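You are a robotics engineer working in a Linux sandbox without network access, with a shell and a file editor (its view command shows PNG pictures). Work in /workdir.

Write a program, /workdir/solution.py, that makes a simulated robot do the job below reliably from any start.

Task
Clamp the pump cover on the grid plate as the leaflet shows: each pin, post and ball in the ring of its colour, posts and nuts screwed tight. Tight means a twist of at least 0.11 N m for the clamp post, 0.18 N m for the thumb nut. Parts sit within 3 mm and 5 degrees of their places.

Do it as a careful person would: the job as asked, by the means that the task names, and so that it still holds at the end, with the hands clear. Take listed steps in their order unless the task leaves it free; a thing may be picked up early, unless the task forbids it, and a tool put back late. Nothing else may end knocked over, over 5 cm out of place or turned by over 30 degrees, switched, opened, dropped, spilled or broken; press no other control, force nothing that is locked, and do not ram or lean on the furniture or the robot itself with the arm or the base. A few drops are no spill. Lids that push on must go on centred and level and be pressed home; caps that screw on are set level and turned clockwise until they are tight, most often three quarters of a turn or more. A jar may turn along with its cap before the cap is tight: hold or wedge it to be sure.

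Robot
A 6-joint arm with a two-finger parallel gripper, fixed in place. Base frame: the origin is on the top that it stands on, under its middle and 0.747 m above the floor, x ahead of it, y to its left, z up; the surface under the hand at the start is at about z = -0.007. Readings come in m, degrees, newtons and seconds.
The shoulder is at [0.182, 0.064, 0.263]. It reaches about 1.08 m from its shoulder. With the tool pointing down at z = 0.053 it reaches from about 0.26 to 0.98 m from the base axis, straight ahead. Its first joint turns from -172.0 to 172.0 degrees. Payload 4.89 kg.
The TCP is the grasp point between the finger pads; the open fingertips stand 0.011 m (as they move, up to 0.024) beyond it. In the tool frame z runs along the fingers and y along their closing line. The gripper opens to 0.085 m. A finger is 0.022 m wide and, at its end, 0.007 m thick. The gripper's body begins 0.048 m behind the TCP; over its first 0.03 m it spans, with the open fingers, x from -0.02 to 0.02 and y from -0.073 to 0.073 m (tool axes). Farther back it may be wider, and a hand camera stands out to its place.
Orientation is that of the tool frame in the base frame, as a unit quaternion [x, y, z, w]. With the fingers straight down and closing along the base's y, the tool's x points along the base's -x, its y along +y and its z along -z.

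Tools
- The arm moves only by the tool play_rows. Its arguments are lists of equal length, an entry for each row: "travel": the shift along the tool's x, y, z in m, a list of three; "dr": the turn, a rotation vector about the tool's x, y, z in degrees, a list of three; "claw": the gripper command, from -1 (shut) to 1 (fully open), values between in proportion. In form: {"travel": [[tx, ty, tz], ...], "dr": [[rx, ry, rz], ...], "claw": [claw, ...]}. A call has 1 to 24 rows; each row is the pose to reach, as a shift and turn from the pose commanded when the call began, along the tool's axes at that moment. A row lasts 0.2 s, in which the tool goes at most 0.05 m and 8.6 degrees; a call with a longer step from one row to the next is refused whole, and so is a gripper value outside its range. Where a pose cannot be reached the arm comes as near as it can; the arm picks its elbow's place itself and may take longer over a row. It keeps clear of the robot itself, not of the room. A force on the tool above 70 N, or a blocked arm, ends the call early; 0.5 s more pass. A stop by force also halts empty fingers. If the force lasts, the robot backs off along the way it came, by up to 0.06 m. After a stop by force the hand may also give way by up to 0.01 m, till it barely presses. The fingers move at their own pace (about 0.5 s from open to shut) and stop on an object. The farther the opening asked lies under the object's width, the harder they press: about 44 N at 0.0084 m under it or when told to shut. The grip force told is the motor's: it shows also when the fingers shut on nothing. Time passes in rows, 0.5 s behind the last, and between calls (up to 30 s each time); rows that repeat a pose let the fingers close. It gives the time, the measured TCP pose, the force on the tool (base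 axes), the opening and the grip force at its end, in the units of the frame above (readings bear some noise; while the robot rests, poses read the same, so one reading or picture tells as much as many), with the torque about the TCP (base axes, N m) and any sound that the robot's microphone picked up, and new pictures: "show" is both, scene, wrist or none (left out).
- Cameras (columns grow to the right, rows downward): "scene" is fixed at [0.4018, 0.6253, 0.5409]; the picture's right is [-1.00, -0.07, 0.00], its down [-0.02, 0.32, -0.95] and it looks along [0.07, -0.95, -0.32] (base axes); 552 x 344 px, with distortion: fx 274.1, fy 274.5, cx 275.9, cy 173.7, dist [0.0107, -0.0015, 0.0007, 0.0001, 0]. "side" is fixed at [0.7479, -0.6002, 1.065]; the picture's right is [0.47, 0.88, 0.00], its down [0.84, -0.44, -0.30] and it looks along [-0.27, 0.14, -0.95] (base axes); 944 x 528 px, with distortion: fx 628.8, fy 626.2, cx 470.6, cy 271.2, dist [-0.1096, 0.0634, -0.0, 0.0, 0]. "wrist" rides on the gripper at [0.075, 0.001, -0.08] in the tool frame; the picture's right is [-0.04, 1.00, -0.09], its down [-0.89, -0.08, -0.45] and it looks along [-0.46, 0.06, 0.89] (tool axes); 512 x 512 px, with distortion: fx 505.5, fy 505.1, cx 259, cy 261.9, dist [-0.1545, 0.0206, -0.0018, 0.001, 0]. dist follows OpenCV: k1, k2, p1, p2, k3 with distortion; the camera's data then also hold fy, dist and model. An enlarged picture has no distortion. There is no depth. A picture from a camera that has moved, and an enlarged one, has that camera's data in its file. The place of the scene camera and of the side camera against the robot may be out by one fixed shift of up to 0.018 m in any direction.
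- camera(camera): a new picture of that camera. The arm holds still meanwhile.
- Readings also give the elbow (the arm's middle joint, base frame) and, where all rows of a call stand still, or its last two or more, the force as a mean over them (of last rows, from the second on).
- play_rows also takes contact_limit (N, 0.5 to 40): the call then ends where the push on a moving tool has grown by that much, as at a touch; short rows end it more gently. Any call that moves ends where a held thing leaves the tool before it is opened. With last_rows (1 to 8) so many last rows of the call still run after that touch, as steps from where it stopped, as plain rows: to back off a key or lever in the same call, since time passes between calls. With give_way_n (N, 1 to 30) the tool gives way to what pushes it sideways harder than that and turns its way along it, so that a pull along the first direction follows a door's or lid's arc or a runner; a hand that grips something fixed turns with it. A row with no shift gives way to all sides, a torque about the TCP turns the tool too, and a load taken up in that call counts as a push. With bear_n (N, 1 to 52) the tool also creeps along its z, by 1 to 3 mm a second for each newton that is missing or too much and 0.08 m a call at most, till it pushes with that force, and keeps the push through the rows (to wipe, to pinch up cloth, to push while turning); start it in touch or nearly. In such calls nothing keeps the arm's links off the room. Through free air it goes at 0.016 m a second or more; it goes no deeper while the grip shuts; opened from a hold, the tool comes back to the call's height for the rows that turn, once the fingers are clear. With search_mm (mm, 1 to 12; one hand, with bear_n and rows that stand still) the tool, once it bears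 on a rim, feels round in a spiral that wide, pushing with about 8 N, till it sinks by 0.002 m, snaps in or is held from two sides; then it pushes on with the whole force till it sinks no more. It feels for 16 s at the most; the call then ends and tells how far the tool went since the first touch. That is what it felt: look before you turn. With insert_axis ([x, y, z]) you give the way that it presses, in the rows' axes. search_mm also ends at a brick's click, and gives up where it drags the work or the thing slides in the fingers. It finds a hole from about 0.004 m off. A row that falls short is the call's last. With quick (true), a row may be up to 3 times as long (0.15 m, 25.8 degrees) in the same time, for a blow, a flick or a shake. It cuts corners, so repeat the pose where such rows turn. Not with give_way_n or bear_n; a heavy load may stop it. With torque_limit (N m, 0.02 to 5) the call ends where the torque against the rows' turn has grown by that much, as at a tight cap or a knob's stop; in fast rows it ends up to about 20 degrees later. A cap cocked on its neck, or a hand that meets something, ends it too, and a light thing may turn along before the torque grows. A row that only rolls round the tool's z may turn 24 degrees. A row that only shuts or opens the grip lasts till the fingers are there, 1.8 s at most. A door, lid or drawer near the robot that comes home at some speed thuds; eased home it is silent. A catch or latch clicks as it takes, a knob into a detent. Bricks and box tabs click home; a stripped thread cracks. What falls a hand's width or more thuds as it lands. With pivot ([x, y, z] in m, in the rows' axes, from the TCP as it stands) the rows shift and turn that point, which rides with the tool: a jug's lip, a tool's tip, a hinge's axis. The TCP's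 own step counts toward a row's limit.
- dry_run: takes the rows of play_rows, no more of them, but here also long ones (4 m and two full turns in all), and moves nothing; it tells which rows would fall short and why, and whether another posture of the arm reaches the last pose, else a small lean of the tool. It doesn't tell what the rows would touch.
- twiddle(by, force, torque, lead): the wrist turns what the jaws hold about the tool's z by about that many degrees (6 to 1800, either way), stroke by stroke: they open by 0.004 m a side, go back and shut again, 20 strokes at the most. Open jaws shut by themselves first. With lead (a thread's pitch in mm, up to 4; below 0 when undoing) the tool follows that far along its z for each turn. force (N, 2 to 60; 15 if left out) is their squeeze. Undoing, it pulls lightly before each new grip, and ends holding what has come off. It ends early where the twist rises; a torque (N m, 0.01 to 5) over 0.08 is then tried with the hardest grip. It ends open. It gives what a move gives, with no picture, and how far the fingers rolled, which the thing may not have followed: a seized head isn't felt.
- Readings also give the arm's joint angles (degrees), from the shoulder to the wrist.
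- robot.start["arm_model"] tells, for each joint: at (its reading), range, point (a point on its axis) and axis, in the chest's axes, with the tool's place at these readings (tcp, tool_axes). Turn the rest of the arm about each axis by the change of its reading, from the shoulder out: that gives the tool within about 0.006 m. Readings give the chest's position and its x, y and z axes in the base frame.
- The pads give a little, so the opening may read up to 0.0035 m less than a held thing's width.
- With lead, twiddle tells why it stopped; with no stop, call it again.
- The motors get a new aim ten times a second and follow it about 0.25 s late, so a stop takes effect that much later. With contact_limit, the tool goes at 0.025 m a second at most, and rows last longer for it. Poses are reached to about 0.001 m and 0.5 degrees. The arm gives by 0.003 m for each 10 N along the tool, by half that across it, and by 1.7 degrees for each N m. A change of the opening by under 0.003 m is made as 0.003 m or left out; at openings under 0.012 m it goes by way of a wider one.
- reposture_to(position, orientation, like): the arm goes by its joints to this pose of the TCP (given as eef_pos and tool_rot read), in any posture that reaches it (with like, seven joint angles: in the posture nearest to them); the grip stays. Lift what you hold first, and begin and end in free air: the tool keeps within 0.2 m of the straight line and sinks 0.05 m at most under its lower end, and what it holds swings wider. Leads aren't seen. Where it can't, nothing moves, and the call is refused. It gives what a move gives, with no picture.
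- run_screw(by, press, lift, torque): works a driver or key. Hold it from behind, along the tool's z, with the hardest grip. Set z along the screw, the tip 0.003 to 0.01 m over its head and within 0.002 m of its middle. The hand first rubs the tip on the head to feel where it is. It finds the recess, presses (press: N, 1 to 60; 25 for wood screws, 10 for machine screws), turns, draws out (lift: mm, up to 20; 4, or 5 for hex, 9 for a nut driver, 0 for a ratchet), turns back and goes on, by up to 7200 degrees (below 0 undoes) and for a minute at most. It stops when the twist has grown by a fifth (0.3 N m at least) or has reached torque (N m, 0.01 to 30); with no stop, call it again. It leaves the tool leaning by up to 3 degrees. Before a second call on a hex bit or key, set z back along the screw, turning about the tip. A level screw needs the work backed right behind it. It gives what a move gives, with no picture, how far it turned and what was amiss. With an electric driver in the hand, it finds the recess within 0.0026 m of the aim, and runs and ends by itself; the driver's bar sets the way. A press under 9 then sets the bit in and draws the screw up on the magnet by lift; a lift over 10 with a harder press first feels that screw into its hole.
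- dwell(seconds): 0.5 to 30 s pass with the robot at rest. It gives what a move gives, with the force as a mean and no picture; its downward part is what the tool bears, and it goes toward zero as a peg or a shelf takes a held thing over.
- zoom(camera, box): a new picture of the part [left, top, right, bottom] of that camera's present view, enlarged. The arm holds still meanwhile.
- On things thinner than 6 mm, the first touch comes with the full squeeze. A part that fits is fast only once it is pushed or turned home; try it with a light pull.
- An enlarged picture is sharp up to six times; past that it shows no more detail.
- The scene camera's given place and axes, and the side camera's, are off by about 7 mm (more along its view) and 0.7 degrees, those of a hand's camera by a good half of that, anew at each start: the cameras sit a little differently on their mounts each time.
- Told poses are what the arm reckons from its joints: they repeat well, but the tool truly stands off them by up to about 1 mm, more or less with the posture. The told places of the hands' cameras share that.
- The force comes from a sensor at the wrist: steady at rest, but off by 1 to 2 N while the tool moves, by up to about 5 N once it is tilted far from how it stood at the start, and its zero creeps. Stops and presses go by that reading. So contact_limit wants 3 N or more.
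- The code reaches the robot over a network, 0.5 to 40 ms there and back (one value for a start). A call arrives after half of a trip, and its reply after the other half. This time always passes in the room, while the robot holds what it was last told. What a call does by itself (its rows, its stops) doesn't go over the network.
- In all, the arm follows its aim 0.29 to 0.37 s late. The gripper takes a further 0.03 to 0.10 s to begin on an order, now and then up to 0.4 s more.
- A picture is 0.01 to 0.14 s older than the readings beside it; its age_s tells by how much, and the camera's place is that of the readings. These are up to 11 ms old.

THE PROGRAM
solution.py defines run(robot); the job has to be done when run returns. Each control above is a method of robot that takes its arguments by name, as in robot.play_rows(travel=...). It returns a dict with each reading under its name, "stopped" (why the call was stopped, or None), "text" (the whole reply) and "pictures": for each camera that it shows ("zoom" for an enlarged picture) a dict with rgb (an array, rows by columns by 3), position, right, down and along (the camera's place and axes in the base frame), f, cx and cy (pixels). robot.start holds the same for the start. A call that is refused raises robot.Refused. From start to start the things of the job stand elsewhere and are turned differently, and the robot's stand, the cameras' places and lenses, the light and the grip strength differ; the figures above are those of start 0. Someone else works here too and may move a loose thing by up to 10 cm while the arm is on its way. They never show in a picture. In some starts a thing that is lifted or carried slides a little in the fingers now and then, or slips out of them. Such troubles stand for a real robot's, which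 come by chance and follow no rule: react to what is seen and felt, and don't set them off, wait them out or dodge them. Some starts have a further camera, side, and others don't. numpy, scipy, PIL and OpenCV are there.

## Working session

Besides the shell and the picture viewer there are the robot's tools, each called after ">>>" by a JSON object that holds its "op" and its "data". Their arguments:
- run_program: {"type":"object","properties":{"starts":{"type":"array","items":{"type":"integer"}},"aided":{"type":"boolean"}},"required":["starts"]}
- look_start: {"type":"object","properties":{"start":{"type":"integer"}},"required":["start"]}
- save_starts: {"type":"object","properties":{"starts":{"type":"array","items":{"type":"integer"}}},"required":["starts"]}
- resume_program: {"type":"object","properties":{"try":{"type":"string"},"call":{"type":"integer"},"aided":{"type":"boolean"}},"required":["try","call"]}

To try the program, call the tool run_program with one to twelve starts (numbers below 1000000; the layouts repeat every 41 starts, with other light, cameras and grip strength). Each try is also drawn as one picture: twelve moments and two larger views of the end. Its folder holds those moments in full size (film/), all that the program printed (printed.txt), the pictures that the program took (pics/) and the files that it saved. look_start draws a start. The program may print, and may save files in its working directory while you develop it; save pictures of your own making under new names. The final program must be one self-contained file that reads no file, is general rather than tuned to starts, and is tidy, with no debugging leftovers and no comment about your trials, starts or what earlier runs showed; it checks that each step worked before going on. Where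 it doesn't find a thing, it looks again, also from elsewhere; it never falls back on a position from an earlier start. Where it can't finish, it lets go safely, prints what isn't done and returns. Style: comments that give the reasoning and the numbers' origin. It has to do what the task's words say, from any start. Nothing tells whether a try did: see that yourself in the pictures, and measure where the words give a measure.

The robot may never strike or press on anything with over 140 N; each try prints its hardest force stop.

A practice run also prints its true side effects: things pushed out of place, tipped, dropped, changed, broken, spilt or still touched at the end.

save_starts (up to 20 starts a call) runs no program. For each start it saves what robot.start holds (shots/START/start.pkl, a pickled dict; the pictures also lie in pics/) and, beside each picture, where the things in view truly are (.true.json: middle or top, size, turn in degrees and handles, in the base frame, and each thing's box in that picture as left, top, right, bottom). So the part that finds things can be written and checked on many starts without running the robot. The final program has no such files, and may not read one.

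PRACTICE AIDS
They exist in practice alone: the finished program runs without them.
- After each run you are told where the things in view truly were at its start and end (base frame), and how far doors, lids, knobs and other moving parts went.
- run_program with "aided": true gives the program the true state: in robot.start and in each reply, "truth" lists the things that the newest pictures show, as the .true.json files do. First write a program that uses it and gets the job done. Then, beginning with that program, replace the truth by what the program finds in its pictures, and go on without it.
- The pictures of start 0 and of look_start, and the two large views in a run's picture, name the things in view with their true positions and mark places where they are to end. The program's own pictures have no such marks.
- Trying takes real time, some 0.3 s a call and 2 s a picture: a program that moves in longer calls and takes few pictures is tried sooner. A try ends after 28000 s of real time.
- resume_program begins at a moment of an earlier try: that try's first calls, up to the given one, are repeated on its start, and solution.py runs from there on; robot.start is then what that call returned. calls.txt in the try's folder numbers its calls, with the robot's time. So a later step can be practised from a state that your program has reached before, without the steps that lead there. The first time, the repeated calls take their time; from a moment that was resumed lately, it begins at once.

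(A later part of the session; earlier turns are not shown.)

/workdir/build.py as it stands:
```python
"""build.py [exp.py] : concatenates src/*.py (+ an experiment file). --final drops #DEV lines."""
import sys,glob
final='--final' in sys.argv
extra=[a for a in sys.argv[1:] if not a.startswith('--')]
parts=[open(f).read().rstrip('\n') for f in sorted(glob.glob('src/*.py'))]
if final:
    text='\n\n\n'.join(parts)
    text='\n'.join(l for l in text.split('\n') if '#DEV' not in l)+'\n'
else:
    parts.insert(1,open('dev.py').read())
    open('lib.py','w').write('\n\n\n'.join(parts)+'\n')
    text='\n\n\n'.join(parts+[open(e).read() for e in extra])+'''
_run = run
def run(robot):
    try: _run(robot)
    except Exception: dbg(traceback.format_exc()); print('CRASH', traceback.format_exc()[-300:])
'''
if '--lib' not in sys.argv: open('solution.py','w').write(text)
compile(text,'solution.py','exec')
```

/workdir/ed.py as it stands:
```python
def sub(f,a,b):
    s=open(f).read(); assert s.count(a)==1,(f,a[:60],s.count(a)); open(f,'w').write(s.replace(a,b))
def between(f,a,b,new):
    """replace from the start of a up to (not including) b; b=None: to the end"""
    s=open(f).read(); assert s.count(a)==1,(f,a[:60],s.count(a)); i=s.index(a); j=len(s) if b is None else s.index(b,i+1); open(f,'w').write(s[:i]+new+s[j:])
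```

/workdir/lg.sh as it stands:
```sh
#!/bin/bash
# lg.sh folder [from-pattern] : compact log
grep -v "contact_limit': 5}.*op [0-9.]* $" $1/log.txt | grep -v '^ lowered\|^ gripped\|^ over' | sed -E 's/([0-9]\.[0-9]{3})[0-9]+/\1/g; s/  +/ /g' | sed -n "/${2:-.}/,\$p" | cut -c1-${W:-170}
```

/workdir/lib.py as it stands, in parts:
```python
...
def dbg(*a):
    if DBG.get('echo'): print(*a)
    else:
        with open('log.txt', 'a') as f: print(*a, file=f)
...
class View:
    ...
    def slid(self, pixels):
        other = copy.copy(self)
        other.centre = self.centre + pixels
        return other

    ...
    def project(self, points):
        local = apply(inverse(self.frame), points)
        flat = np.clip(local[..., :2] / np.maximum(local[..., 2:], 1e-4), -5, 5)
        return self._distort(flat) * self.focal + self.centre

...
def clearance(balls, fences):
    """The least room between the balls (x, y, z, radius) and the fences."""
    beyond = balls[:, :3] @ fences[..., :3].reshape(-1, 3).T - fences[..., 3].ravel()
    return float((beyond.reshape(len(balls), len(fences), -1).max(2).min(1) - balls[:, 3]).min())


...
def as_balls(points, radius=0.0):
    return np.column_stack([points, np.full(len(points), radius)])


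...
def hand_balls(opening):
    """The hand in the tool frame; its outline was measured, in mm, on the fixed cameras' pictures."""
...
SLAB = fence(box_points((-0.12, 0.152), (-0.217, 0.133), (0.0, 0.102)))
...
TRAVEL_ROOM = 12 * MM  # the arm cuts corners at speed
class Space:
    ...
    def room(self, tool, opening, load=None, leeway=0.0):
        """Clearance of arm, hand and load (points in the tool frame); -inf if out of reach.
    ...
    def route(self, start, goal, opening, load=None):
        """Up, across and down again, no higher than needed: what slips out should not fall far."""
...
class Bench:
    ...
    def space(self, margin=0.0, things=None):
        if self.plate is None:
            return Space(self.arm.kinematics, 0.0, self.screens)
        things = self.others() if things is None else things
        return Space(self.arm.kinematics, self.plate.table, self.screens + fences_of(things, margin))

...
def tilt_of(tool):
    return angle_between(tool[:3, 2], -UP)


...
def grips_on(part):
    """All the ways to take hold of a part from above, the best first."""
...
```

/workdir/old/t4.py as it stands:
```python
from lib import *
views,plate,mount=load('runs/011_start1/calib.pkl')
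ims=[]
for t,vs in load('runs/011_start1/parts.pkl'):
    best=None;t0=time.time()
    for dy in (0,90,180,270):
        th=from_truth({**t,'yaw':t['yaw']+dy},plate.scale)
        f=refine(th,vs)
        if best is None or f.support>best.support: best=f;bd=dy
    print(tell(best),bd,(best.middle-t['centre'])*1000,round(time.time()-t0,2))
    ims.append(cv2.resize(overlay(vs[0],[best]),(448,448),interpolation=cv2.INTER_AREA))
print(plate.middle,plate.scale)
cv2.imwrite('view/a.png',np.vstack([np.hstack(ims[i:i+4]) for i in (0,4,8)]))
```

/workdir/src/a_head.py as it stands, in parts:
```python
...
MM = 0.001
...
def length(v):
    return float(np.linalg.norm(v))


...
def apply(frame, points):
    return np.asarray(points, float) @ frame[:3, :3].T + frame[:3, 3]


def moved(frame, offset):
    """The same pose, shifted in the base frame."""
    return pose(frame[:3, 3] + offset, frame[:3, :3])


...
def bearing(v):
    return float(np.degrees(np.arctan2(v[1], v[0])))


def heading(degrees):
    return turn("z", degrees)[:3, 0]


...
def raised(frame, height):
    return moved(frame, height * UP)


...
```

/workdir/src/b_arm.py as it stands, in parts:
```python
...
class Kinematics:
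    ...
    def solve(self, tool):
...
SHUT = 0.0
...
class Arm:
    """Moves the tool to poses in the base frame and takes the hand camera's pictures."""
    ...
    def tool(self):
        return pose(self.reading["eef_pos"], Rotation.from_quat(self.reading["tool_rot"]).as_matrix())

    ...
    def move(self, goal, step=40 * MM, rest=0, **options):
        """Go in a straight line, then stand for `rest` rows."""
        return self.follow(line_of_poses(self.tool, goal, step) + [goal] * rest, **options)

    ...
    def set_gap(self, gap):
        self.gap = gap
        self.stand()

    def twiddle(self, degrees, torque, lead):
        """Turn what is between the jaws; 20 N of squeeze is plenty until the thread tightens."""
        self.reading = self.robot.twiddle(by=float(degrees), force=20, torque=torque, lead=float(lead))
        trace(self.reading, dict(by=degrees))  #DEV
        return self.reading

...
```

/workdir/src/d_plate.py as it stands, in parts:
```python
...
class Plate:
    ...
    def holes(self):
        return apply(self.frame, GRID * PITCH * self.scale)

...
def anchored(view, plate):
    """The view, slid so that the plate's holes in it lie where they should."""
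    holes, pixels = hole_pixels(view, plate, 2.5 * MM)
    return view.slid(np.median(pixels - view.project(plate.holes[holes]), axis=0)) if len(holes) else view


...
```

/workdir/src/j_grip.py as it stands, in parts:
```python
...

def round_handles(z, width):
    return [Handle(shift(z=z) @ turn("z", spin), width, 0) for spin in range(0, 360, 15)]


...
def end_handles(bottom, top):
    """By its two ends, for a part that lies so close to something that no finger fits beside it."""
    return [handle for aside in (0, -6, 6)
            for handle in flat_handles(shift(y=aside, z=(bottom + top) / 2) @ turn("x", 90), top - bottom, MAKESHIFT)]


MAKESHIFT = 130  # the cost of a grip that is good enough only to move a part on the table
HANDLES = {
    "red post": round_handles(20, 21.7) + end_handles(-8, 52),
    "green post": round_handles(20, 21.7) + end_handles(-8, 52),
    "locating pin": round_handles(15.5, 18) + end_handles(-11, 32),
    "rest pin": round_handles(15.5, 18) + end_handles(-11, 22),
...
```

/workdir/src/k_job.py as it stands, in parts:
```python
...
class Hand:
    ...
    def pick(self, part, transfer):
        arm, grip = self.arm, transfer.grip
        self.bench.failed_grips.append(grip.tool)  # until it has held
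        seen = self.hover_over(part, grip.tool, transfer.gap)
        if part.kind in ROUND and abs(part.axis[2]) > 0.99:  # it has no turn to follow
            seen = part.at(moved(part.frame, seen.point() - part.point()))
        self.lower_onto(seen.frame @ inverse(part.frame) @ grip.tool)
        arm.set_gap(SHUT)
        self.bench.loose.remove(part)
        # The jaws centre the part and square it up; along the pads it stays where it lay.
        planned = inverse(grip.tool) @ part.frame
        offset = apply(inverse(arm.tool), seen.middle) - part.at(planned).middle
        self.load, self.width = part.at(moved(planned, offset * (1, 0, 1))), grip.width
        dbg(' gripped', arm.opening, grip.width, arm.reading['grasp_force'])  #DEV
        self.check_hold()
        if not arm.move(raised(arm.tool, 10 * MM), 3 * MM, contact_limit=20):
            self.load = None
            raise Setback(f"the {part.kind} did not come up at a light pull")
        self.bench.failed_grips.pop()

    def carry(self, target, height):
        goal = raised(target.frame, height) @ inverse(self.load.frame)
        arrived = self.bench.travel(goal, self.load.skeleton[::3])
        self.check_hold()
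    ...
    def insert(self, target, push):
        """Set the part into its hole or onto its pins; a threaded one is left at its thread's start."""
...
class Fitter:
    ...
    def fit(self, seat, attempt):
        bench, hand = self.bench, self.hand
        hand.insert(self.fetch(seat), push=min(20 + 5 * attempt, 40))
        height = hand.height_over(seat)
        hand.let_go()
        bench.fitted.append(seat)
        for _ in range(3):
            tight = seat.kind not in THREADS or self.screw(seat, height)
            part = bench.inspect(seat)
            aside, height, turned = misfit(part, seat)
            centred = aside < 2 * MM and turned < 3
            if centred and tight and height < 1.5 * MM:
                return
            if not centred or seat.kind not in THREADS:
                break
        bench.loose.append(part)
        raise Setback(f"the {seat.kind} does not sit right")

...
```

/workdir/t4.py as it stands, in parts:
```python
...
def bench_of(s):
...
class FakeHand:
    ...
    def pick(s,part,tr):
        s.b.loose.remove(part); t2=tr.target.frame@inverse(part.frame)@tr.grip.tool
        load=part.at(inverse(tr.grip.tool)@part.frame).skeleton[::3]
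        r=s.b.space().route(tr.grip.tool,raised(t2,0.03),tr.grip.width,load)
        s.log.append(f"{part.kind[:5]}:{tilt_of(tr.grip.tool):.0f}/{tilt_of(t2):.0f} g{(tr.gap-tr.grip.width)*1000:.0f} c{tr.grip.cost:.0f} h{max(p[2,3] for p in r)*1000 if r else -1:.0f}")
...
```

```bash
cd /workdir && export OMP_NUM_THREADS=1 OPENBLAS_NUM_THREADS=1 && python3 - <<'EOF'
from ed import *
sub('src/d_plate.py','''    return view.slid(np.median(pixels - view.project(plate.holes[holes]), axis=0)) if len(holes) else view
''','''    if len(holes) < 3:
        return view
    return view.slid(np.median(pixels - view.project(plate.holes[holes]), axis=0))
''')
sub('src/k_job.py','height < 1.5 * MM','height < 2 * MM')
EOF
python3 build.py; cat > /tmp/a.py <<'EOF'
import sys; sys.path.insert(0,'/workdir')
from t4 import *
b=bench_of(43)
part=[t for t in b.loose if t.kind=='red post'][0]
here=b.space(0); k=here.kinematics; n=0
for g in grips_on(part):
    s=k.solve(g.tool)
    if s.slack<0: continue
    hand=hand_balls(round(g.width+5*MM,3)); hand=np.column_stack([apply(g.tool,hand[:,:3]),hand[:,3]])
    c=clearance(hand,SLAB[None])
    if c>-0.008 and n<16: n+=1; print(f'{g.cost:.0f} tilt {tilt_of(g.tool):.0f} z{g.tool[:3,2].round(1)} cam{g.tool[2,0]:.1f} here {here.room(g.tool,g.width+5*MM)*1000:.1f} up {here.room(raised(g.tool,.07),g.width+5*MM)*1000:.1f}',s[0].round(), 'slack %.0f'%s.slack,'slab %.1f'%(1000*c))
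EOF
python3 /tmp/a.py
```

```text
33 tilt 21 z[-0.2  0.3 -0.9] cam0.3 here -2.7 up -0.7 [-96.  20. 150. 152.  79.  16.] slack 9 slab -0.7
33 tilt 21 z[-0.2  0.3 -0.9] cam-0.3 here -2.7 up -0.7 [ -96.   20.  150.  152.   79. -164.] slack 6 slab -0.7
34 tilt 21 z[-0.2  0.3 -0.9] cam0.3 here -1.3 up -0.7 [-96.  20. 150. 152.  79.  16.] slack 9 slab -0.7
34 tilt 21 z[-0.2  0.3 -0.9] cam-0.3 here -1.3 up -0.7 [ -96.   20.  150.  152.   79. -164.] slack 6 slab -0.7
38 tilt 21 z[-0.2  0.3 -0.9] cam0.3 here -0.7 up -0.7 [-96.  19. 150. 151.  79.  16.] slack 9 slab -0.7
38 tilt 21 z[-0.2  0.3 -0.9] cam-0.3 here -0.7 up -0.7 [ -96.   19.  150.  151.   79. -164.] slack 6 slab -0.7
44 tilt 33 z[-0.1  0.5 -0.8] cam0.5 here -4.7 up -0.7 [-99.  24. 141. 133.  82.  16.] slack 7 slab -0.7
44 tilt 33 z[-0.1  0.5 -0.8] cam-0.5 here -4.7 up -0.7 [ -99.   24.  141.  133.   82. -164.] slack 6 slab -0.7
45 tilt 21 z[-0.2  0.3 -0.9] cam0.3 here -0.7 up -0.7 [-96.  19. 150. 151.  79.  16.] slack 9 slab -0.7
45 tilt 21 z[-0.2  0.3 -0.9] cam-0.3 here -0.7 up -0.7 [ -96.   19.  150.  151.   79. -164.] slack 6 slab -0.7
46 tilt 33 z[-0.1  0.5 -0.8] cam0.5 here -2.9 up -0.7 [-99.  24. 141. 132.  82.  16.] slack 7 slab -0.7
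46 tilt 33 z[-0.1  0.5 -0.8] cam-0.5 here -2.9 up -0.7 [ -99.   24.  141.  132.   82. -164.] slack 6 slab -0.7
49 tilt 33 z[-0.1  0.5 -0.8] cam0.5 here -1.4 up -0.7 [-99.  23. 141. 132.  82.  16.] slack 7 slab -0.7
49 tilt 33 z[-0.1  0.5 -0.8] cam-0.5 here -1.4 up -0.7 [ -99.   23.  141.  132.   82. -164.] slack 6 slab -0.7
56 tilt 33 z[-0.1  0.5 -0.8] cam0.5 here -0.7 up -0.7 [-99.  23. 141. 131.  82.  16.] slack 7 slab -0.7
56 tilt 33 z[-0.1  0.5 -0.8] cam-0.5 here -0.7 up -0.7 [ -99.   23.  141.  131.   82. -164.] slack 6 slab -0.7
```

```bash
cd /workdir && export OMP_NUM_THREADS=1 OPENBLAS_NUM_THREADS=1 && python3 - <<'EOF'
from ed import *
f='src/j_grip.py'
sub(f,'def round_handles(z, width):','def round_handles(z, width, cost=0):')
sub(f,'spin), width, 0) for spin in range','spin), width, cost) for spin in range')
sub(f,'''    "red post": round_handles(20, 21.7) + end_handles(-8, 52),
    "green post": round_handles(20, 21.7) + end_handles(-8, 52),
''','''    "red post": POST_HANDLES,
    "green post": POST_HANDLES,
''')
sub(f,'HANDLES = {','POST_HANDLES = round_handles(20, 21.7) + round_handles(28, 21.7, 25) + end_handles(-8, 52)\nHANDLES = {')
sub('src/k_job.py','''        self.bench.failed_grips.pop()
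''','''        self.bench.failed_grips.pop()
        under = TRAVEL_ROOM - clearance(as_balls(seen.skeleton), SLAB[None])
        if under > 0:  # the robot's slab overhangs the table, so draw the part out before lifting it
            arm.move(moved(arm.tool, 2 * under * heading(bearing(seen.middle))), 5 * MM, contact_limit=10)
''')
sub('t4.py',"r=s.b.space().route(tr.grip.tool,","under=max(0,TRAVEL_ROOM - clearance(as_balls(part.skeleton), SLAB[None]))\n        r=s.b.space().route(moved(tr.grip.tool,2*under*heading(bearing(part.middle))),")
EOF
python3 build.py; python3 t4.py 43 | grep -v '^fetch\|^aside'
```

```text
43 18s green:15/15 g12 c4 h50 | PARK | green:45/45 g12 c39 h67 | FAIL the red post cannot be gripped where it lies | locat:45/45 g12 c44 h65
```

>>> {"op": "run_program", "data": {"starts": [43,17,41,13,48,55]}}

```text
start 43: the program ran to its end; ended at 544 s after 275 calls; force stops 0; side effects: none; picture: runs/020_start43/film.png
truly, at the start (base frame, m): locating pin middle [0.23, -0.46, 0.012], turned 104.0 degrees; locating pin middle [0.263, -0.591, 0.0], turned -58.0 degrees; rest pin middle [0.469, -0.342, 0.007], turned -103.0 degrees; tooling ball middle [0.428, -0.314, 0.021], turned -42.0 degrees; pump cover middle [0.484, -0.523, 0.005], turned 92.0 degrees; clamp arm middle [0.544, -0.723, -0.004], turned -19.0 degrees; clamp arm middle [0.412, -0.82, -0.004], turned 3.0 degrees; clamp post middle [0.121, -0.237, 0.002], turned -109.0 degrees; thumb nut middle [0.465, -0.704, 0.0], turned 88.0 degrees; clamp post middle [0.292, -0.113, 0.002], turned -172.0 degrees; thumb nut middle [0.389, -0.596, 0.0], turned 17.0 degrees
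truly, at the end (base frame, m): locating pin middle [0.23, -0.46, 0.012], turned 104.0 degrees; locating pin middle [0.263, -0.591, 0.0], turned -58.0 degrees; rest pin middle [0.469, -0.342, 0.007], turned -103.0 degrees; tooling ball middle [0.428, -0.314, 0.021], turned -42.0 degrees; pump cover middle [0.484, -0.523, 0.005], turned 92.0 degrees; clamp arm middle [0.544, -0.723, -0.004], turned -19.0 degrees; clamp arm middle [0.412, -0.82, -0.004], turned 3.0 degrees; clamp post middle [0.121, -0.237, 0.002], turned -109.0 degrees; thumb nut middle [0.465, -0.704, 0.0], turned 88.0 degrees; clamp post middle [0.374, -0.521, 0.026], turned -105.0 degrees; thumb nut middle [0.389, -0.596, 0.0], turned 17.0 degrees; pin holder middle [0.214, -0.195, 0.0], turned -62.0 degrees
Setback: the red post cannot be gripped where it lies.
Setback: the red post cannot be gripped where it lies.
Setback: the red post cannot be gripped where it lies.
Setback: the red post cannot be gripped where it lies.
Setback: the red post cannot be gripped where it lies.
Setback: the red post cannot be gripped where it lies.
Setback: the red post cannot be gripped where it lies.
Not finished: the red post could not be fitted.

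start 17: the program ran to its end; ended at 1503 s after 516 calls; force stops 0; side effects: none; picture: runs/020_start17/film.png
truly, at the start (base frame, m): locating pin middle [0.264, -0.539, 0.016], turned 111.0 degrees; locating pin middle [0.312, -0.197, 0.016], turned -79.0 degrees; rest pin middle [0.408, -0.56, 0.011], turned 91.0 degrees; tooling ball middle [0.318, -0.401, 0.026], turned 48.0 degrees; pump cover middle [0.787, -0.331, 0.009], turned -104.0 degrees; clamp arm middle [0.905, -0.432, 0.0], turned 39.0 degrees; clamp arm middle [0.618, -0.275, 0.0], turned -40.0 degrees; clamp post middle [0.398, -0.276, 0.006], turned -176.0 degrees; thumb nut middle [0.719, -0.479, 0.005], turned -171.0 degrees; clamp post middle [0.443, -0.507, 0.006], turned -139.0 degrees; thumb nut middle [0.743, -0.409, 0.005], turned 109.0 degrees; pin holder middle [0.244, -0.306, 0.004], turned -49.0 degrees
truly, at the end (base frame, m): locating pin middle [0.484, -0.408, 0.019], turned -131.0 degrees; locating pin middle [0.542, -0.421, 0.019], turned 133.0 degrees; rest pin middle [0.519, -0.385, 0.014], turned -97.0 degrees; tooling ball middle [0.558, -0.485, 0.029], turned 132.0 degrees; pump cover middle [0.515, -0.404, 0.045], turned -12.0 degrees; clamp arm middle [0.447, -0.4, 0.048], turned -9.0 degrees; clamp arm middle [0.579, -0.43, 0.048], turned 171.0 degrees; clamp post middle [0.426, -0.396, 0.031], turned -15.0 degrees; thumb nut middle [0.6, -0.433, 0.062], turned -70.0 degrees; clamp post middle [0.6, -0.433, 0.031], turned -3.0 degrees; thumb nut middle [0.426, -0.396, 0.062], turned -133.0 degrees; pin holder middle [0.244, -0.306, 0.004], turned -49.0 degrees
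Setback: the clamp arm does not sit right.
The cover is clamped.

start 41: the program ran to its end; ended at 1489 s after 526 calls; force stops 0; side effects: none; picture: runs/020_start41/film.png
truly, at the start (base frame, m): locating pin middle [0.374, -0.91, 0.013], turned -160.0 degrees; locating pin middle [0.226, -0.817, 0.013], turned 81.0 degrees; rest pin middle [0.521, -0.547, 0.008], turned -175.0 degrees; tooling ball middle [0.365, -0.655, 0.022], turned 4.0 degrees; pump cover middle [0.373, -0.34, 0.006], turned -85.0 degrees; clamp arm middle [0.525, -0.439, -0.002], turned 144.0 degrees; clamp arm middle [0.452, -0.079, -0.002], turned 20.0 degrees; clamp post middle [0.282, -0.624, 0.003], turned 103.0 degrees; thumb nut middle [0.547, -0.332, 0.002], turned -32.0 degrees; clamp post middle [0.294, -0.796, 0.003], turned 170.0 degrees; thumb nut middle [0.472, -0.332, 0.002], turned -59.0 degrees; fixture leaflet middle [0.052, -0.482, 0.137], turned 106.0 degrees; pin holder middle [0.409, -0.732, 0.001], turned 46.0 degrees
truly, at the end (base frame, m): locating pin middle [0.386, -0.48, 0.016], turned 77.0 degrees; locating pin middle [0.391, -0.535, 0.016], turned 133.0 degrees; rest pin middle [0.361, -0.51, 0.011], turned 11.0 degrees; tooling ball middle [0.438, -0.447, 0.025], turned 118.0 degrees; pump cover middle [0.378, -0.509, 0.039], turned 96.0 degrees; clamp arm middle [0.383, -0.445, 0.042], turned -83.0 degrees; clamp arm middle [0.394, -0.571, 0.042], turned 98.0 degrees; clamp post middle [0.397, -0.591, 0.026], turned 83.0 degrees; thumb nut middle [0.396, -0.591, 0.056], turned -175.0 degrees; clamp post middle [0.38, -0.425, 0.026], turned 11.0 degrees; thumb nut middle [0.38, -0.425, 0.056], turned 123.0 degrees
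Setback: the nut is not in the fingers.
The cover is clamped.

start 13: the program ran to its end; ended at 1729 s after 636 calls; force stops 0; side effects: none; picture: runs/020_start13/film.png
truly, at the start (base frame, m): locating pin middle [0.462, -0.262, 0.018], turned -101.0 degrees; locating pin middle [0.429, -0.045, 0.018], turned -151.0 degrees; rest pin middle [0.515, -0.049, 0.013], turned -164.0 degrees; tooling ball middle [0.572, -0.302, 0.027], turned 113.0 degrees; pump cover middle [0.874, -0.096, 0.011], turned -173.0 degrees; clamp arm middle [0.763, -0.07, 0.002], turned 8.0 degrees; clamp arm middle [0.73, -0.289, 0.002], turned 56.0 degrees; clamp post middle [0.305, -0.079, 0.008], turned -67.0 degrees; thumb nut middle [0.83, -0.314, 0.006], turned 53.0 degrees; clamp post middle [0.727, -0.135, 0.011], turned -2.0 degrees; thumb nut middle [0.596, -0.013, 0.006], turned -131.0 degrees; fixture leaflet middle [0.619, 0.168, 0.135], turned 0.0 degrees; pin holder middle [0.358, -0.184, 0.006], turned 11.0 degrees
truly, at the end (base frame, m): locating pin middle [0.576, -0.178, 0.021], turned -133.0 degrees; locating pin middle [0.633, -0.169, 0.021], turned 95.0 degrees; rest pin middle [0.6, -0.144, 0.016], turned -177.0 degrees; tooling ball middle [0.672, -0.221, 0.03], turned -142.0 degrees; pump cover middle [0.603, -0.163, 0.046], turned 10.0 degrees; clamp arm middle [0.67, -0.163, 0.049], turned -167.0 degrees; clamp arm middle [0.538, -0.185, 0.049], turned 9.0 degrees; clamp post middle [0.518, -0.187, 0.032], turned 119.0 degrees; thumb nut middle [0.518, -0.187, 0.063], turned 85.0 degrees; clamp post middle [0.691, -0.159, 0.032], turned 2.0 degrees; thumb nut middle [0.691, -0.159, 0.063], turned -127.0 degrees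; fixture leaflet middle [0.619, 0.168, 0.135], turned 0.0 degrees; pin holder middle [0.358, -0.184, 0.006], turned 11.0 degrees
Setback: the red post is no longer where it was.
Setback: the clamp arm does not sit right.
Setback: the clamp arm does not sit right.
The cover is clamped.

start 48: the program ran to its end; ended at 1366 s after 472 calls; force stops 0; side effects: none; picture: runs/020_start48/film.png
truly, at the start (base frame, m): locating pin middle [0.534, -0.203, 0.019], turned -170.0 degrees; locating pin middle [0.367, -0.422, 0.019], turned 136.0 degrees; rest pin middle [0.456, -0.231, 0.014], turned -138.0 degrees; tooling ball middle [0.414, -0.294, 0.015], turned -76.0 degrees; pump cover middle [0.688, -0.487, 0.012], turned -131.0 degrees; clamp arm middle [0.875, -0.49, 0.003], turned -151.0 degrees; clamp arm middle [0.554, -0.248, 0.003], turned -144.0 degrees; clamp post middle [0.373, -0.201, 0.009], turned 31.0 degrees; thumb nut middle [0.83, -0.382, 0.007], turned 24.0 degrees; clamp post middle [0.32, -0.459, 0.009], turned 83.0 degrees; thumb nut middle [0.623, -0.192, 0.007], turned -43.0 degrees; fixture leaflet middle [0.501, -0.024, 0.129], turned 8.0 degrees
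truly, at the end (base frame, m): locating pin middle [0.575, -0.379, 0.022], turned 78.0 degrees; locating pin middle [0.517, -0.373, 0.022], turned 16.0 degrees; rest pin middle [0.549, -0.346, 0.017], turned 133.0 degrees; tooling ball middle [0.598, -0.439, 0.031], turned 124.0 degrees; pump cover middle [0.547, -0.365, 0.046], turned -6.0 degrees; clamp arm middle [0.481, -0.37, 0.05], turned -8.0 degrees; clamp arm middle [0.613, -0.382, 0.05], turned 177.0 degrees; clamp post middle [0.46, -0.367, 0.033], turned 130.0 degrees; thumb nut middle [0.46, -0.367, 0.064], turned -166.0 degrees; clamp post middle [0.633, -0.384, 0.033], turned 70.0 degrees; thumb nut middle [0.633, -0.384, 0.064], turned 19.0 degrees; fixture leaflet middle [0.501, -0.024, 0.129], turned 8.0 degrees; pin holder middle [0.328, -0.297, 0.007], turned -4.0 degrees
Setback: the clamp arm does not sit right.
The cover is clamped.

start 55: the program ran to its end; ended at 1503 s after 552 calls; force stops 0; side effects: none; picture: runs/020_start55/film.png
truly, at the start (base frame, m): locating pin middle [0.576, -0.248, 0.019], turned -34.0 degrees; locating pin middle [0.369, -0.264, 0.019], turned -16.0 degrees; rest pin middle [0.305, -0.439, 0.014], turned 68.0 degrees; tooling ball middle [0.435, -0.251, 0.007], turned -177.0 degrees; pump cover middle [0.542, -0.517, 0.011], turned 102.0 degrees; clamp arm middle [0.783, -0.478, 0.003], turned -36.0 degrees; clamp arm middle [0.612, -0.258, 0.003], turned -88.0 degrees; clamp post middle [0.525, -0.214, 0.008], turned 71.0 degrees; thumb nut middle [0.757, -0.303, 0.007], turned 126.0 degrees; clamp post middle [0.478, -0.202, 0.008], turned -27.0 degrees; thumb nut middle [0.774, -0.19, 0.007], turned -129.0 degrees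; pin holder middle [0.198, -0.362, 0.006], turned -13.0 degrees
truly, at the end (base frame, m): locating pin middle [0.533, -0.383, 0.021], turned 79.0 degrees; locating pin middle [0.474, -0.381, 0.021], turned 152.0 degrees; rest pin middle [0.504, -0.353, 0.017], turned 127.0 degrees; tooling ball middle [0.559, -0.443, 0.031], turned -146.0 degrees; pump cover middle [0.504, -0.371, 0.046], turned -2.0 degrees; clamp arm middle [0.437, -0.381, 0.049], turned -4.0 degrees; clamp arm middle [0.569, -0.384, 0.049], turned 178.0 degrees; clamp post middle [0.416, -0.379, 0.033], turned -84.0 degrees; thumb nut middle [0.591, -0.385, 0.063], turned 36.0 degrees; clamp post middle [0.591, -0.385, 0.033], turned -96.0 degrees; thumb nut middle [0.416, -0.379, 0.063], turned -111.0 degrees; pin holder middle [0.198, -0.362, 0.006], turned -13.0 degrees
Setback: the green post is no longer where it was.
The cover is clamped.
```

```bash
cd /workdir; for s in 17 13 48 41 55; do echo "## $s"; W=150 ./lg.sh runs/020_start$s 'cover attempt 0' | grep '^inspect\|SETB\|touched\|searched\|pressed' | sed -E 's/o=\[[^]]*\] //; s/([0-9]\.[0-9])[0-9]+ /\1 /g' | tr '\n' '|' | sed 's/| touched/\n/g'; echo; done
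```

```text
## 17
 touched [ 0.3 -0.3 -0.076]|inspect #30 cover tilt=0.0 yaw=-12.4 sup=0.8 [-0.0 -0.2 -0.131] 0.050
 [0.1 0.0 0.875]|inspect #34 clamp arm tilt=0.0 yaw=167.5 sup=0.7 [ 0.4 -0.0 5.220] 0.184|SETBACK the clamp arm does not sit right
 [ 0.1 -0.2 0.494]|inspect #38 clamp arm tilt=0.0 yaw=167.6 sup=0.6 [ 0.4 -0.6 0.744] 0.053
 [ 0.1 -0.5 1.063]|inspect #42 clamp arm tilt=0.0 yaw=-12.0 sup=0.8 [ 0.4 -1.0 0.932] 0.316
 [ 0.3 0.1 10.013]| searched [0.6 0.3 9.613]|inspect #47 nut tilt=0.0 yaw=-0.0 sup=0.8 [-0.0 0.0 0.531] 0.0
 [-0.0 -0.2 9.322]| searched [-0.0 -0.3 9.325]|inspect #52 nut tilt=0.0 yaw=-0.0 sup=0.7 [-0.1 -0.0 0.649] 0.0|inspect #53 ball tilt=0.0 yaw=0.0 sup=0.7 [-0.2 0.3 0.297] 0.0|inspect #54 cover tilt=0.0 yaw=-12.4 sup=0.8 [-0.2 -0.3 0.216] 0.047|inspect #55 clamp arm tilt=0.0 yaw=170.7 sup=0.7 [0.4 0.0 0.430] 3.037|inspect #56 clamp arm tilt=0.0 yaw=-9.3 sup=0.8 [ 1.7 -1.0 5.957] 3.085|
## 13
 touched [ 0.3 -0.2 -0.167]|inspect #38 cover tilt=0.0 yaw=9.5 sup=0.8 [ 0.2 -0.3 -0.018] 0.143
 [1.1 0.5 1.281]|inspect #42 clamp arm tilt=0.0 yaw=-170.8 sup=0.7 [-0.1 0.2 4.229] 0.108|SETBACK the clamp arm does not sit right
 [ 0.0 -0.5 0.609]|inspect #46 clamp arm tilt=0.0 yaw=-170.6 sup=0.8 [-0.1 -0.1 0.786] 0.129
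 [ 0.1 -0.3 3.496]| searched [0.1 0.9 1.871]|inspect #50 clamp arm tilt=0.0 yaw=13.2 sup=0.8 [0.4 0.6 0.706] 3.875|SETBACK the clamp arm does not sit right
 [ 0.2 -0.4 0.836]|inspect #54 clamp arm tilt=0.0 yaw=9.4 sup=0.7 [-0.2 -0.5 0.712] 0.138
 [0.1 0.4 8.819]| searched [-0.0 0.1 8.913]|inspect #59 nut tilt=0.0 yaw=-0.0 sup=0.9 [-0.0 -0.1 0.677] 0.0
 [-0.3 0.2 9.411]| searched [-0.2 0.2 9.213]|inspect #64 nut tilt=0.0 yaw=-0.0 sup=0.8 [0.2 0.0 0.5 ] 0.0|inspect #65 ball tilt=0.0 yaw=0.0 sup=0.8 [ 0.0 -0.1 0.585] 0.0|inspect #66 cover tilt=0.0 yaw=9.5 sup=0.9 [ 0.4 -0.5 -0.307] 0.168|inspect #67 clamp arm tilt=0.0 yaw=-167.1 sup=0.9 [-0.2 0.3 0.731] 3.599|inspect #68 clamp arm tilt=0.0 yaw=9.0 sup=0.9 [-0.1 -0.5 1.011] 0.313|
## 48
 touched [0.3 0.1 0.240]|inspect #30 cover tilt=0.0 yaw=-5.9 sup=0.7 [ 0.2 -0.4 0.169] 0.158
 [-0.0 0.4 1.498]|inspect #34 clamp arm tilt=0.0 yaw=174.5 sup=0.7 [ 0.6 -0.2 5.573] 0.221|SETBACK the clamp arm does not sit right
 [ 0.3 -0.5 17.920]| searched [-0.6 1.1 1.146]|inspect #38 clamp arm tilt=0.0 yaw=174.5 sup=0.8 [-0.0 0.9 1.416] 0.187
 [ 0.1 -0.2 0.807]|inspect #42 clamp arm tilt=0.0 yaw=-5.6 sup=0.7 [ 0.3 -0.6 0.904] 0.159
 [0.6 0.9 7.448]| searched [0.7 1.0 7.4 ]|inspect #47 nut tilt=0.0 yaw=0.0 sup=0.8 [0.3 0.1 0.785] 0.0
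 [-0.5 -0.1 6.936]| searched [-0.3 -0.0 6.939]|inspect #52 nut tilt=0.0 yaw=0.0 sup=0.7 [-0.0 -0.2 0.868] 0.0|inspect #53 ball tilt=0.0 yaw=0.0 sup=0.8 [0.2 0.0 0.729] 0.0|inspect #54 cover tilt=0.0 yaw=-6.0 sup=0.8 [-0.0 -0.2 0.269] 0.238|inspect #55 clamp arm tilt=0.0 yaw=176.5 sup=0.8 [0.6 0.9 0.813] 2.200|inspect #56 clamp arm tilt=0.0 yaw=-7.9 sup=0.8 [0.9 0.0 1.407] 2.188|
## 41
 touched [ 0.3 0.1 -0.117]|inspect #33 cover tilt=0.0 yaw=96.0 sup=0.8 [ 0.4 0.1 -0.344] 0.381
 [-0.1 -0.3 0.748]|inspect #37 clamp arm tilt=0.0 yaw=-84.3 sup=0.8 [-0.1 -0.3 0.373] 0.009
 [-0.2 0.2 0.934]|inspect #41 clamp arm tilt=0.0 yaw=95.5 sup=0.9 [0.1 0.1 0.471] 0.115|SETBACK the nut is not in the fingers
 [-0.2 -0.0 5.679]| searched [-0.1 -0.1 5.706]|inspect #48 nut tilt=0.0 yaw=0.0 sup=0.8 [-0.0 -0.0 0.709] 0.0
 [-0.4 0.2 6.684]| searched [-0.3 0.1 6.687]|inspect #53 nut tilt=0.0 yaw=-0.0 sup=0.8 [ 0.0 -0.0 0.659] 0.0|inspect #54 ball tilt=0.0 yaw=-0.0 sup=0.8 [-0.0 0.2 0.291] 0.0|inspect #55 cover tilt=0.0 yaw=96.1 sup=0.8 [ 0.5 -0.1 -0.008] 0.424|inspect #56 clamp arm tilt=0.0 yaw=-82.6 sup=0.8 [-0.1 -0.1 0.4 ] 1.714|inspect #57 clamp arm tilt=0.0 yaw=97.9 sup=0.9 [0.4 0.2 0.804] 2.219|
## 55
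 touched [0.3 0.1 0.539]|inspect #38 cover tilt=0.0 yaw=-1.9 sup=0.8 [ 0.0 0.4 -0.226] 0.204
 [-0.2 0.0 1.1 ]|inspect #42 clamp arm tilt=0.0 yaw=177.4 sup=0.8 [-0.3 0.1 0.637] 0.518
 [-0.6 -0.0 1.337]|inspect #46 clamp arm tilt=0.0 yaw=-2.5 sup=0.7 [-0.1 0.0 0.548] 0.458
 [-0.2 -0.5 8.553]| searched [-0.1 -0.6 8.456]|inspect #51 nut tilt=0.0 yaw=-0.0 sup=0.8 [ 0.2 -0.5 -0.547] 0.0
 [ 0.3 -0.1 8.339]| searched [ 0.5 -0.0 8.335]|inspect #56 nut tilt=0.0 yaw=0.0 sup=0.8 [ 0.0 -0.3 -0.137] 0.0|inspect #57 ball tilt=0.0 yaw=-0.0 sup=0.8 [-0.3 -0.5 -0.722] 0.0|inspect #58 cover tilt=0.0 yaw=-1.8 sup=0.8 [ 0.3 0.4 -0.054] 0.222|inspect #59 clamp arm tilt=0.0 yaw=178.1 sup=0.9 [-0.5 0.4 0.368] 0.159|inspect #60 clamp arm tilt=0.0 yaw=-3.6 sup=0.8 [ 0.1 -0.3 0.504] 1.538|
```

```bash
cd /workdir && grep twiddle runs/020_start13/calls.txt runs/020_start17/calls.txt | tail -16; cat > exp8.py <<'EOF'
def run(robot):
    arm=Arm(robot); arm.gap=arm.opening; sc=SC
    def look(tag):
        home=arm.tool; r=robot.camera(camera='scene'); T=r['truth']
        t=min([t for t in T if t['name']=='clamp arm'],key=lambda t:length(np.array(t['centre'])-home[:3,3]))
        n=min([t for t in T if t['name']=='thumb nut'],key=lambda t:length(np.array(t['centre'])-home[:3,3]))
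        dbg(tag,'arm',t['centre'],t['yaw'],t['tilt'],'nut',n['centre'],n['yaw'],'T',arm.reading['ft_torque'])
    look('start')
    for tq in (0.05,0.05,0.12,0.2,0.25,0.3,0.3):
        r=arm.twiddle(1080,tq,1.25*sc); look(tq)
    robot.dwell(seconds=30); look('dwell')
SC=0.974
EOF
python3 build.py exp8.py; grep calib runs/020_start13/log.txt
```

```text
runs/020_start13/calls.txt:576 1336.6 s twiddle
runs/020_start13/calls.txt:577 1398.8 s twiddle
runs/020_start13/calls.txt:578 1446.2 s twiddle
runs/020_start13/calls.txt:611 1570.4 s twiddle
runs/020_start13/calls.txt:612 1632.9 s twiddle
runs/020_start13/calls.txt:613 1688.4 s twiddle
runs/020_start17/calls.txt:171 412.4 s twiddle
runs/020_start17/calls.txt:172 466.9 s twiddle
runs/020_start17/calls.txt:206 598.0 s twiddle
runs/020_start17/calls.txt:207 653.0 s twiddle
runs/020_start17/calls.txt:456 1136.5 s twiddle
runs/020_start17/calls.txt:457 1197.5 s twiddle
runs/020_start17/calls.txt:458 1242.8 s twiddle
runs/020_start17/calls.txt:491 1358.4 s twiddle
runs/020_start17/calls.txt:492 1418.8 s twiddle
runs/020_start17/calls.txt:493 1464.5 s twiddle
calib [34, 35, 34, 34, 34, 28] [ 0.6042 -0.1731  0.0105] 9.308479921377712 0.9750634772365948 9.455727357920649e-06
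```

>>> {"op": "resume_program", "data": {"try": "020_start13", "call": 576, "aided": true}}

```text
start 13: the program ran to its end; ended at 1337 s after 0 calls; force stops 0; side effects: none; picture: runs/021_start13/film.png
truly, at the start (base frame, m): locating pin middle [0.462, -0.262, 0.018], turned -101.0 degrees; locating pin middle [0.429, -0.045, 0.018], turned -151.0 degrees; rest pin middle [0.515, -0.049, 0.013], turned -164.0 degrees; tooling ball middle [0.572, -0.302, 0.027], turned 113.0 degrees; pump cover middle [0.874, -0.096, 0.011], turned -173.0 degrees; clamp arm middle [0.763, -0.07, 0.002], turned 8.0 degrees; clamp arm middle [0.73, -0.289, 0.002], turned 56.0 degrees; clamp post middle [0.305, -0.079, 0.008], turned -67.0 degrees; thumb nut middle [0.83, -0.314, 0.006], turned 53.0 degrees; clamp post middle [0.727, -0.135, 0.011], turned -2.0 degrees; thumb nut middle [0.596, -0.013, 0.006], turned -131.0 degrees; fixture leaflet middle [0.619, 0.168, 0.135], turned 0.0 degrees; pin holder middle [0.358, -0.184, 0.006], turned 11.0 degrees
truly, at the end (base frame, m): locating pin middle [0.576, -0.178, 0.021], turned -133.0 degrees; locating pin middle [0.633, -0.169, 0.021], turned 96.0 degrees; rest pin middle [0.6, -0.144, 0.016], turned -177.0 degrees; tooling ball middle [0.672, -0.221, 0.03], turned -142.0 degrees; pump cover middle [0.603, -0.163, 0.046], turned 10.0 degrees; clamp arm middle [0.67, -0.163, 0.049], turned -170.0 degrees; clamp arm middle [0.538, -0.185, 0.049], turned 10.0 degrees; clamp post middle [0.518, -0.187, 0.032], turned 119.0 degrees; thumb nut middle [0.83, -0.314, 0.006], turned 53.0 degrees; clamp post middle [0.691, -0.159, 0.032], turned 0.0 degrees; thumb nut middle [0.691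, -0.159, 0.068], turned -151.0 degrees; fixture leaflet middle [0.619, 0.168, 0.135], turned 0.0 degrees; pin holder middle [0.358, -0.184, 0.006], turned 11.0 degrees
CRASH 88, in run
    try: _run(robot)
         ~~~~^^^^^^^
  File "solution.py", line 1974, in run
    arm=Arm(robot); arm.gap=arm.opening; sc=SC
  File "solution.py", line 240, in __init__
    self.lens = robot.start["pictures"]["wrist"]
                ~~~~~~~~~~~~~~~~~~~~~~~^^^^^^^^^
KeyError: 'wrist'
```

```bash
cd /workdir && cat >> dev.py <<'EOF'
def resumed(robot):
    """lets Arm start from the middle of a try"""
    robot.start['pictures'] = robot.camera(camera='wrist')['pictures']
EOF
sed -i 's/    arm=Arm(robot); arm.gap/    resumed(robot); arm=Arm(robot); arm.gap/' exp8.py; python3 build.py exp8.py
```

```text
(no output)
```

>>> {"op": "resume_program", "data": {"try": "020_start13", "call": 576, "aided": true}}

```text
start 13: the program ran to its end; ended at 1553 s after 18 calls; force stops 0; side effects: none; picture: runs/022_start13/film.png
truly, at the start (base frame, m): locating pin middle [0.462, -0.262, 0.018], turned -101.0 degrees; locating pin middle [0.429, -0.045, 0.018], turned -151.0 degrees; rest pin middle [0.515, -0.049, 0.013], turned -164.0 degrees; tooling ball middle [0.572, -0.302, 0.027], turned 113.0 degrees; pump cover middle [0.874, -0.096, 0.011], turned -173.0 degrees; clamp arm middle [0.763, -0.07, 0.002], turned 8.0 degrees; clamp arm middle [0.73, -0.289, 0.002], turned 56.0 degrees; clamp post middle [0.305, -0.079, 0.008], turned -67.0 degrees; thumb nut middle [0.83, -0.314, 0.006], turned 53.0 degrees; clamp post middle [0.727, -0.135, 0.011], turned -2.0 degrees; thumb nut middle [0.596, -0.013, 0.006], turned -131.0 degrees; fixture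 leaflet middle [0.619, 0.168, 0.135], turned 0.0 degrees; pin holder middle [0.358, -0.184, 0.006], turned 11.0 degrees
truly, at the end (base frame, m): tooling ball middle [0.672, -0.221, 0.03], turned -142.0 degrees; pump cover middle [0.603, -0.163, 0.046], turned 10.0 degrees; clamp arm middle [0.67, -0.162, 0.049], turned -171.0 degrees; clamp arm middle [0.538, -0.185, 0.049], turned 10.0 degrees; clamp post middle [0.518, -0.187, 0.032], turned 119.0 degrees; thumb nut middle [0.83, -0.314, 0.006], turned 53.0 degrees; clamp post middle [0.691, -0.159, 0.032], turned 0.0 degrees; thumb nut middle [0.691, -0.159, 0.063], turned -131.0 degrees; fixture leaflet middle [0.619, 0.168, 0.135], turned 0.0 degrees; pin holder middle [0.358, -0.184, 0.006], turned 11.0 degrees
```

```bash
cd /workdir && cut -c1-220 runs/022_start13/log.txt
```

```text
start arm [0.67, -0.163, 0.049] -170.0 0 nut [0.691, -0.159, 0.068] -151.0 T [-0.01, 0.04, -0.01]
    [1406s] {'by': 1080} [ 691.2 -158.6   86.9] F [0.21, 0.59, -0.63] op 0.0384 fingers rolled: 900.0 | strokes: 6
0.05 arm [0.67, -0.163, 0.049] -170.0 0 nut [0.691, -0.159, 0.065] 29.0 T [-0.07, 0.0, -0.01]
    [1457s] {'by': 1080} [ 690.7 -157.7   85. ] F [0.44, 0.23, -0.97] op 0.0384 fingers rolled: 483.0 | strokes: 5 | stopped: the twist at the wrist rose to the torque asked for
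0.05 arm [0.671, -0.167, 0.049] -156.0 0 nut [0.691, -0.159, 0.063] -104.0 T [-0.05, 0.07, -0.01]
    [1470s] {'by': 1080} [ 691.  -157.7   85.2] F [0.49, 0.41, 0.06] op 0.0384 fingers rolled: 0.0 | strokes: 2 | stopped: the twist at the wrist rose to the torque asked for
0.12 arm [0.67, -0.163, 0.049] -168.0 0 nut [0.691, -0.159, 0.063] -116.0 T [-0.05, 0.04, -0.02]
    [1483s] {'by': 1080} [ 691.2 -157.7   85.2] F [0.29, 0.15, -0.95] op 0.0381 fingers rolled: 13.0 | strokes: 2 | stopped: the twist at the wrist rose to the torque asked for
0.2 arm [0.67, -0.163, 0.049] -168.0 0 nut [0.691, -0.159, 0.063] -123.0 T [-0.1, 0.03, -0.01]
    [1495s] {'by': 1080} [ 691.3 -157.6   85.6] F [0.55, 0.73, -0.63] op 0.0378 fingers rolled: 5.0 | strokes: 2 | stopped: the twist at the wrist rose to the torque asked for
0.25 arm [0.67, -0.164, 0.049] -167.0 0 nut [0.691, -0.159, 0.063] -125.0 T [-0.11, 0.08, -0.02]
    [1508s] {'by': 1080} [ 691.5 -157.9   85.6] F [0.25, -0.14, -0.82] op 0.0381 fingers rolled: 8.0 | strokes: 2 | stopped: the twist at the wrist rose to the torque asked for
0.3 arm [0.67, -0.162, 0.049] -170.0 0 nut [0.691, -0.159, 0.063] -130.0 T [0.04, 0.03, -0.02]
    [1522s] {'by': 1080} [ 691.8 -158.8   85.5] F [0.48, 0.24, -0.77] op 0.0381 fingers rolled: 22.0 | strokes: 2 | stopped: the twist at the wrist rose to the torque asked for
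0.3 arm [0.67, -0.162, 0.049] -171.0 0 nut [0.691, -0.159, 0.063] -131.0 T [0.0, 0.05, -0.02]
dwell arm [0.67, -0.162, 0.049] -171.0 0 nut [0.691, -0.159, 0.063] -131.0 T [0.0, 0.05, -0.02]
```

```bash
cd /workdir && cat > exp8.py <<'EOF'
def run(robot):
    resumed(robot); arm=Arm(robot); arm.gap=arm.opening; sc=SC
    def look(tag):
        home=arm.tool; r=robot.camera(camera='wrist'); T=r['truth']
        t=min([t for t in T if t['name']=='clamp arm'],key=lambda t:length(np.array(t['centre'])-home[:3,3]))
        n=min([t for t in T if t['name']=='thumb nut'],key=lambda t:length(np.array(t['centre'])-home[:3,3]))
        dbg(tag,'tool %.1f'%bearing(home[:3,0]),'arm',t['yaw'],t['tilt'],'nut',n['yaw'],'T',arm.reading['ft_torque'][2],'F',arm.force)
    arm.twiddle(900,.05,1.25*sc); arm.twiddle(420,.05,1.25*sc); look('near')
    arm.set_gap(SHUT); look('shut')
    for d in [6]*6+[3]*22+[-4]*12+[4]*14:
        if d>0 and abs(arm.reading['ft_torque'][2])>0.33: continue
        arm.reading=robot.play_rows(travel=[[0,0,d/360*1.2*MM]]*2,dr=[[0,0,d]]*2,claw=[-1]*2); look(d)
SC=0.974
EOF
python3 build.py exp8.py
```

```text
(no output)
```

>>> {"op": "resume_program", "data": {"try": "020_start13", "call": 576, "aided": true}}

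```text
start 13: the program ran to its end; ended at 1511 s after 114 calls; force stops 0; side effects: mf nut1 is still touched; picture: runs/023_start13/film.png
truly, at the start (base frame, m): locating pin middle [0.462, -0.262, 0.018], turned -101.0 degrees; locating pin middle [0.429, -0.045, 0.018], turned -151.0 degrees; rest pin middle [0.515, -0.049, 0.013], turned -164.0 degrees; tooling ball middle [0.572, -0.302, 0.027], turned 113.0 degrees; pump cover middle [0.874, -0.096, 0.011], turned -173.0 degrees; clamp arm middle [0.763, -0.07, 0.002], turned 8.0 degrees; clamp arm middle [0.73, -0.289, 0.002], turned 56.0 degrees; clamp post middle [0.305, -0.079, 0.008], turned -67.0 degrees; thumb nut middle [0.83, -0.314, 0.006], turned 53.0 degrees; clamp post middle [0.727, -0.135, 0.011], turned -2.0 degrees; thumb nut middle [0.596, -0.013, 0.006], turned -131.0 degrees; fixture leaflet middle [0.619, 0.168, 0.135], turned 0.0 degrees; pin holder middle [0.358, -0.184, 0.006], turned 11.0 degrees
truly, at the end (base frame, m): tooling ball middle [0.672, -0.221, 0.03], turned -142.0 degrees; pump cover middle [0.603, -0.163, 0.046], turned 10.0 degrees; clamp arm middle [0.67, -0.161, 0.049], turned -174.0 degrees; clamp arm middle [0.538, -0.185, 0.049], turned 10.0 degrees; clamp post middle [0.518, -0.187, 0.032], turned 119.0 degrees; thumb nut middle [0.83, -0.314, 0.006], turned 53.0 degrees; clamp post middle [0.691, -0.159, 0.032], turned -2.0 degrees; thumb nut middle [0.691, -0.159, 0.063], turned -121.0 degrees; fixture leaflet middle [0.619, 0.168, 0.135], turned 0.0 degrees; pin holder middle [0.358, -0.184, 0.006], turned 11.0 degrees
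```

```bash
cd /workdir && cut -c1-120 runs/023_start13/log.txt | sed 's/ F .*//' | paste - -
```

```text
    [1406s] {'by': 900} [ 690.9 -158.9   86.7]	    [1448s] {'by': 420} [ 690.4 -158.4   85.8]
near tool 120.8 arm -170.0 0 nut -30.0 T -0.02	shut tool 120.8 arm -170.0 0 nut -30.0 T -0.03
6 tool 115.2 arm -170.0 0 nut -36.0 T 0.01	6 tool 109.2 arm -170.0 0 nut -41.0 T 0.02
6 tool 103.2 arm -170.0 0 nut -47.0 T 0.0	6 tool 97.0 arm -170.0 0 nut -54.0 T 0.01
6 tool 91.3 arm -170.0 0 nut -59.0 T 0.02	6 tool 85.1 arm -170.0 0 nut -66.0 T 0.0
3 tool 82.3 arm -170.0 0 nut -68.0 T 0.01	3 tool 79.3 arm -170.0 0 nut -71.0 T 0.01
3 tool 76.1 arm -170.0 0 nut -75.0 T 0.0	3 tool 73.2 arm -170.0 0 nut -78.0 T 0.0
3 tool 70.1 arm -170.0 0 nut -81.0 T 0.01	3 tool 67.2 arm -170.0 0 nut -83.0 T 0.0
3 tool 64.1 arm -170.0 0 nut -87.0 T 0.01	3 tool 61.1 arm -170.0 0 nut -90.0 T 0.02
3 tool 58.0 arm -170.0 0 nut -93.0 T 0.0	3 tool 55.3 arm -170.0 0 nut -95.0 T 0.0
3 tool 52.1 arm -170.0 0 nut -99.0 T 0.0	3 tool 49.1 arm -170.0 0 nut -102.0 T 0.01
3 tool 46.2 arm -170.0 0 nut -105.0 T 0.06	3 tool 43.2 arm -171.0 0 nut -107.0 T 0.07
3 tool 40.2 arm -172.0 0 nut -110.0 T 0.13	3 tool 37.5 arm -172.0 0 nut -113.0 T 0.13
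3 tool 34.4 arm -172.0 0 nut -116.0 T 0.15	3 tool 31.3 arm -173.0 0 nut -117.0 T 0.17
3 tool 28.4 arm -173.0 0 nut -118.0 T 0.15	3 tool 25.3 arm -173.0 0 nut -118.0 T 0.12
3 tool 22.4 arm -174.0 0 nut -119.0 T 0.11	3 tool 19.3 arm -174.0 0 nut -119.0 T 0.1
-4 tool 22.8 arm -170.0 0 nut -115.0 T -0.11	-4 tool 26.8 arm -166.0 0 nut -111.0 T -0.1
-4 tool 30.7 arm -162.0 0 nut -107.0 T -0.09	-4 tool 34.8 arm -158.0 0 nut -103.0 T -0.08
-4 tool 38.9 arm -154.0 0 nut -99.0 T -0.08	-4 tool 43.1 arm -150.0 0 nut -95.0 T -0.05
-4 tool 47.0 arm -146.0 0 nut -91.0 T -0.04	-4 tool 51.0 arm -142.0 0 nut -87.0 T -0.03
-4 tool 54.7 arm -138.0 0 nut -83.0 T -0.03	-4 tool 58.8 arm -134.0 0 nut -79.0 T -0.03
-4 tool 62.9 arm -130.0 0 nut -75.0 T -0.03	-4 tool 66.8 arm -126.0 0 nut -71.0 T -0.02
4 tool 63.1 arm -130.0 0 nut -74.0 T 0.0	4 tool 59.1 arm -134.0 0 nut -78.0 T -0.01
4 tool 55.0 arm -138.0 0 nut -83.0 T 0.0	4 tool 51.1 arm -142.0 0 nut -86.0 T -0.01
4 tool 47.0 arm -146.0 0 nut -91.0 T 0.0	4 tool 43.2 arm -150.0 0 nut -94.0 T 0.01
4 tool 39.2 arm -154.0 0 nut -98.0 T 0.02	4 tool 35.2 arm -158.0 0 nut -102.0 T 0.05
4 tool 31.2 arm -162.0 0 nut -106.0 T 0.07	4 tool 27.3 arm -165.0 0 nut -110.0 T 0.07
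4 tool 23.1 arm -169.0 0 nut -114.0 T 0.08	4 tool 19.3 arm -173.0 0 nut -118.0 T 0.07
4 tool 15.2 arm -174.0 0 nut -119.0 T 0.19	4 tool 11.5 arm -174.0 0 nut -121.0 T 0.19
```

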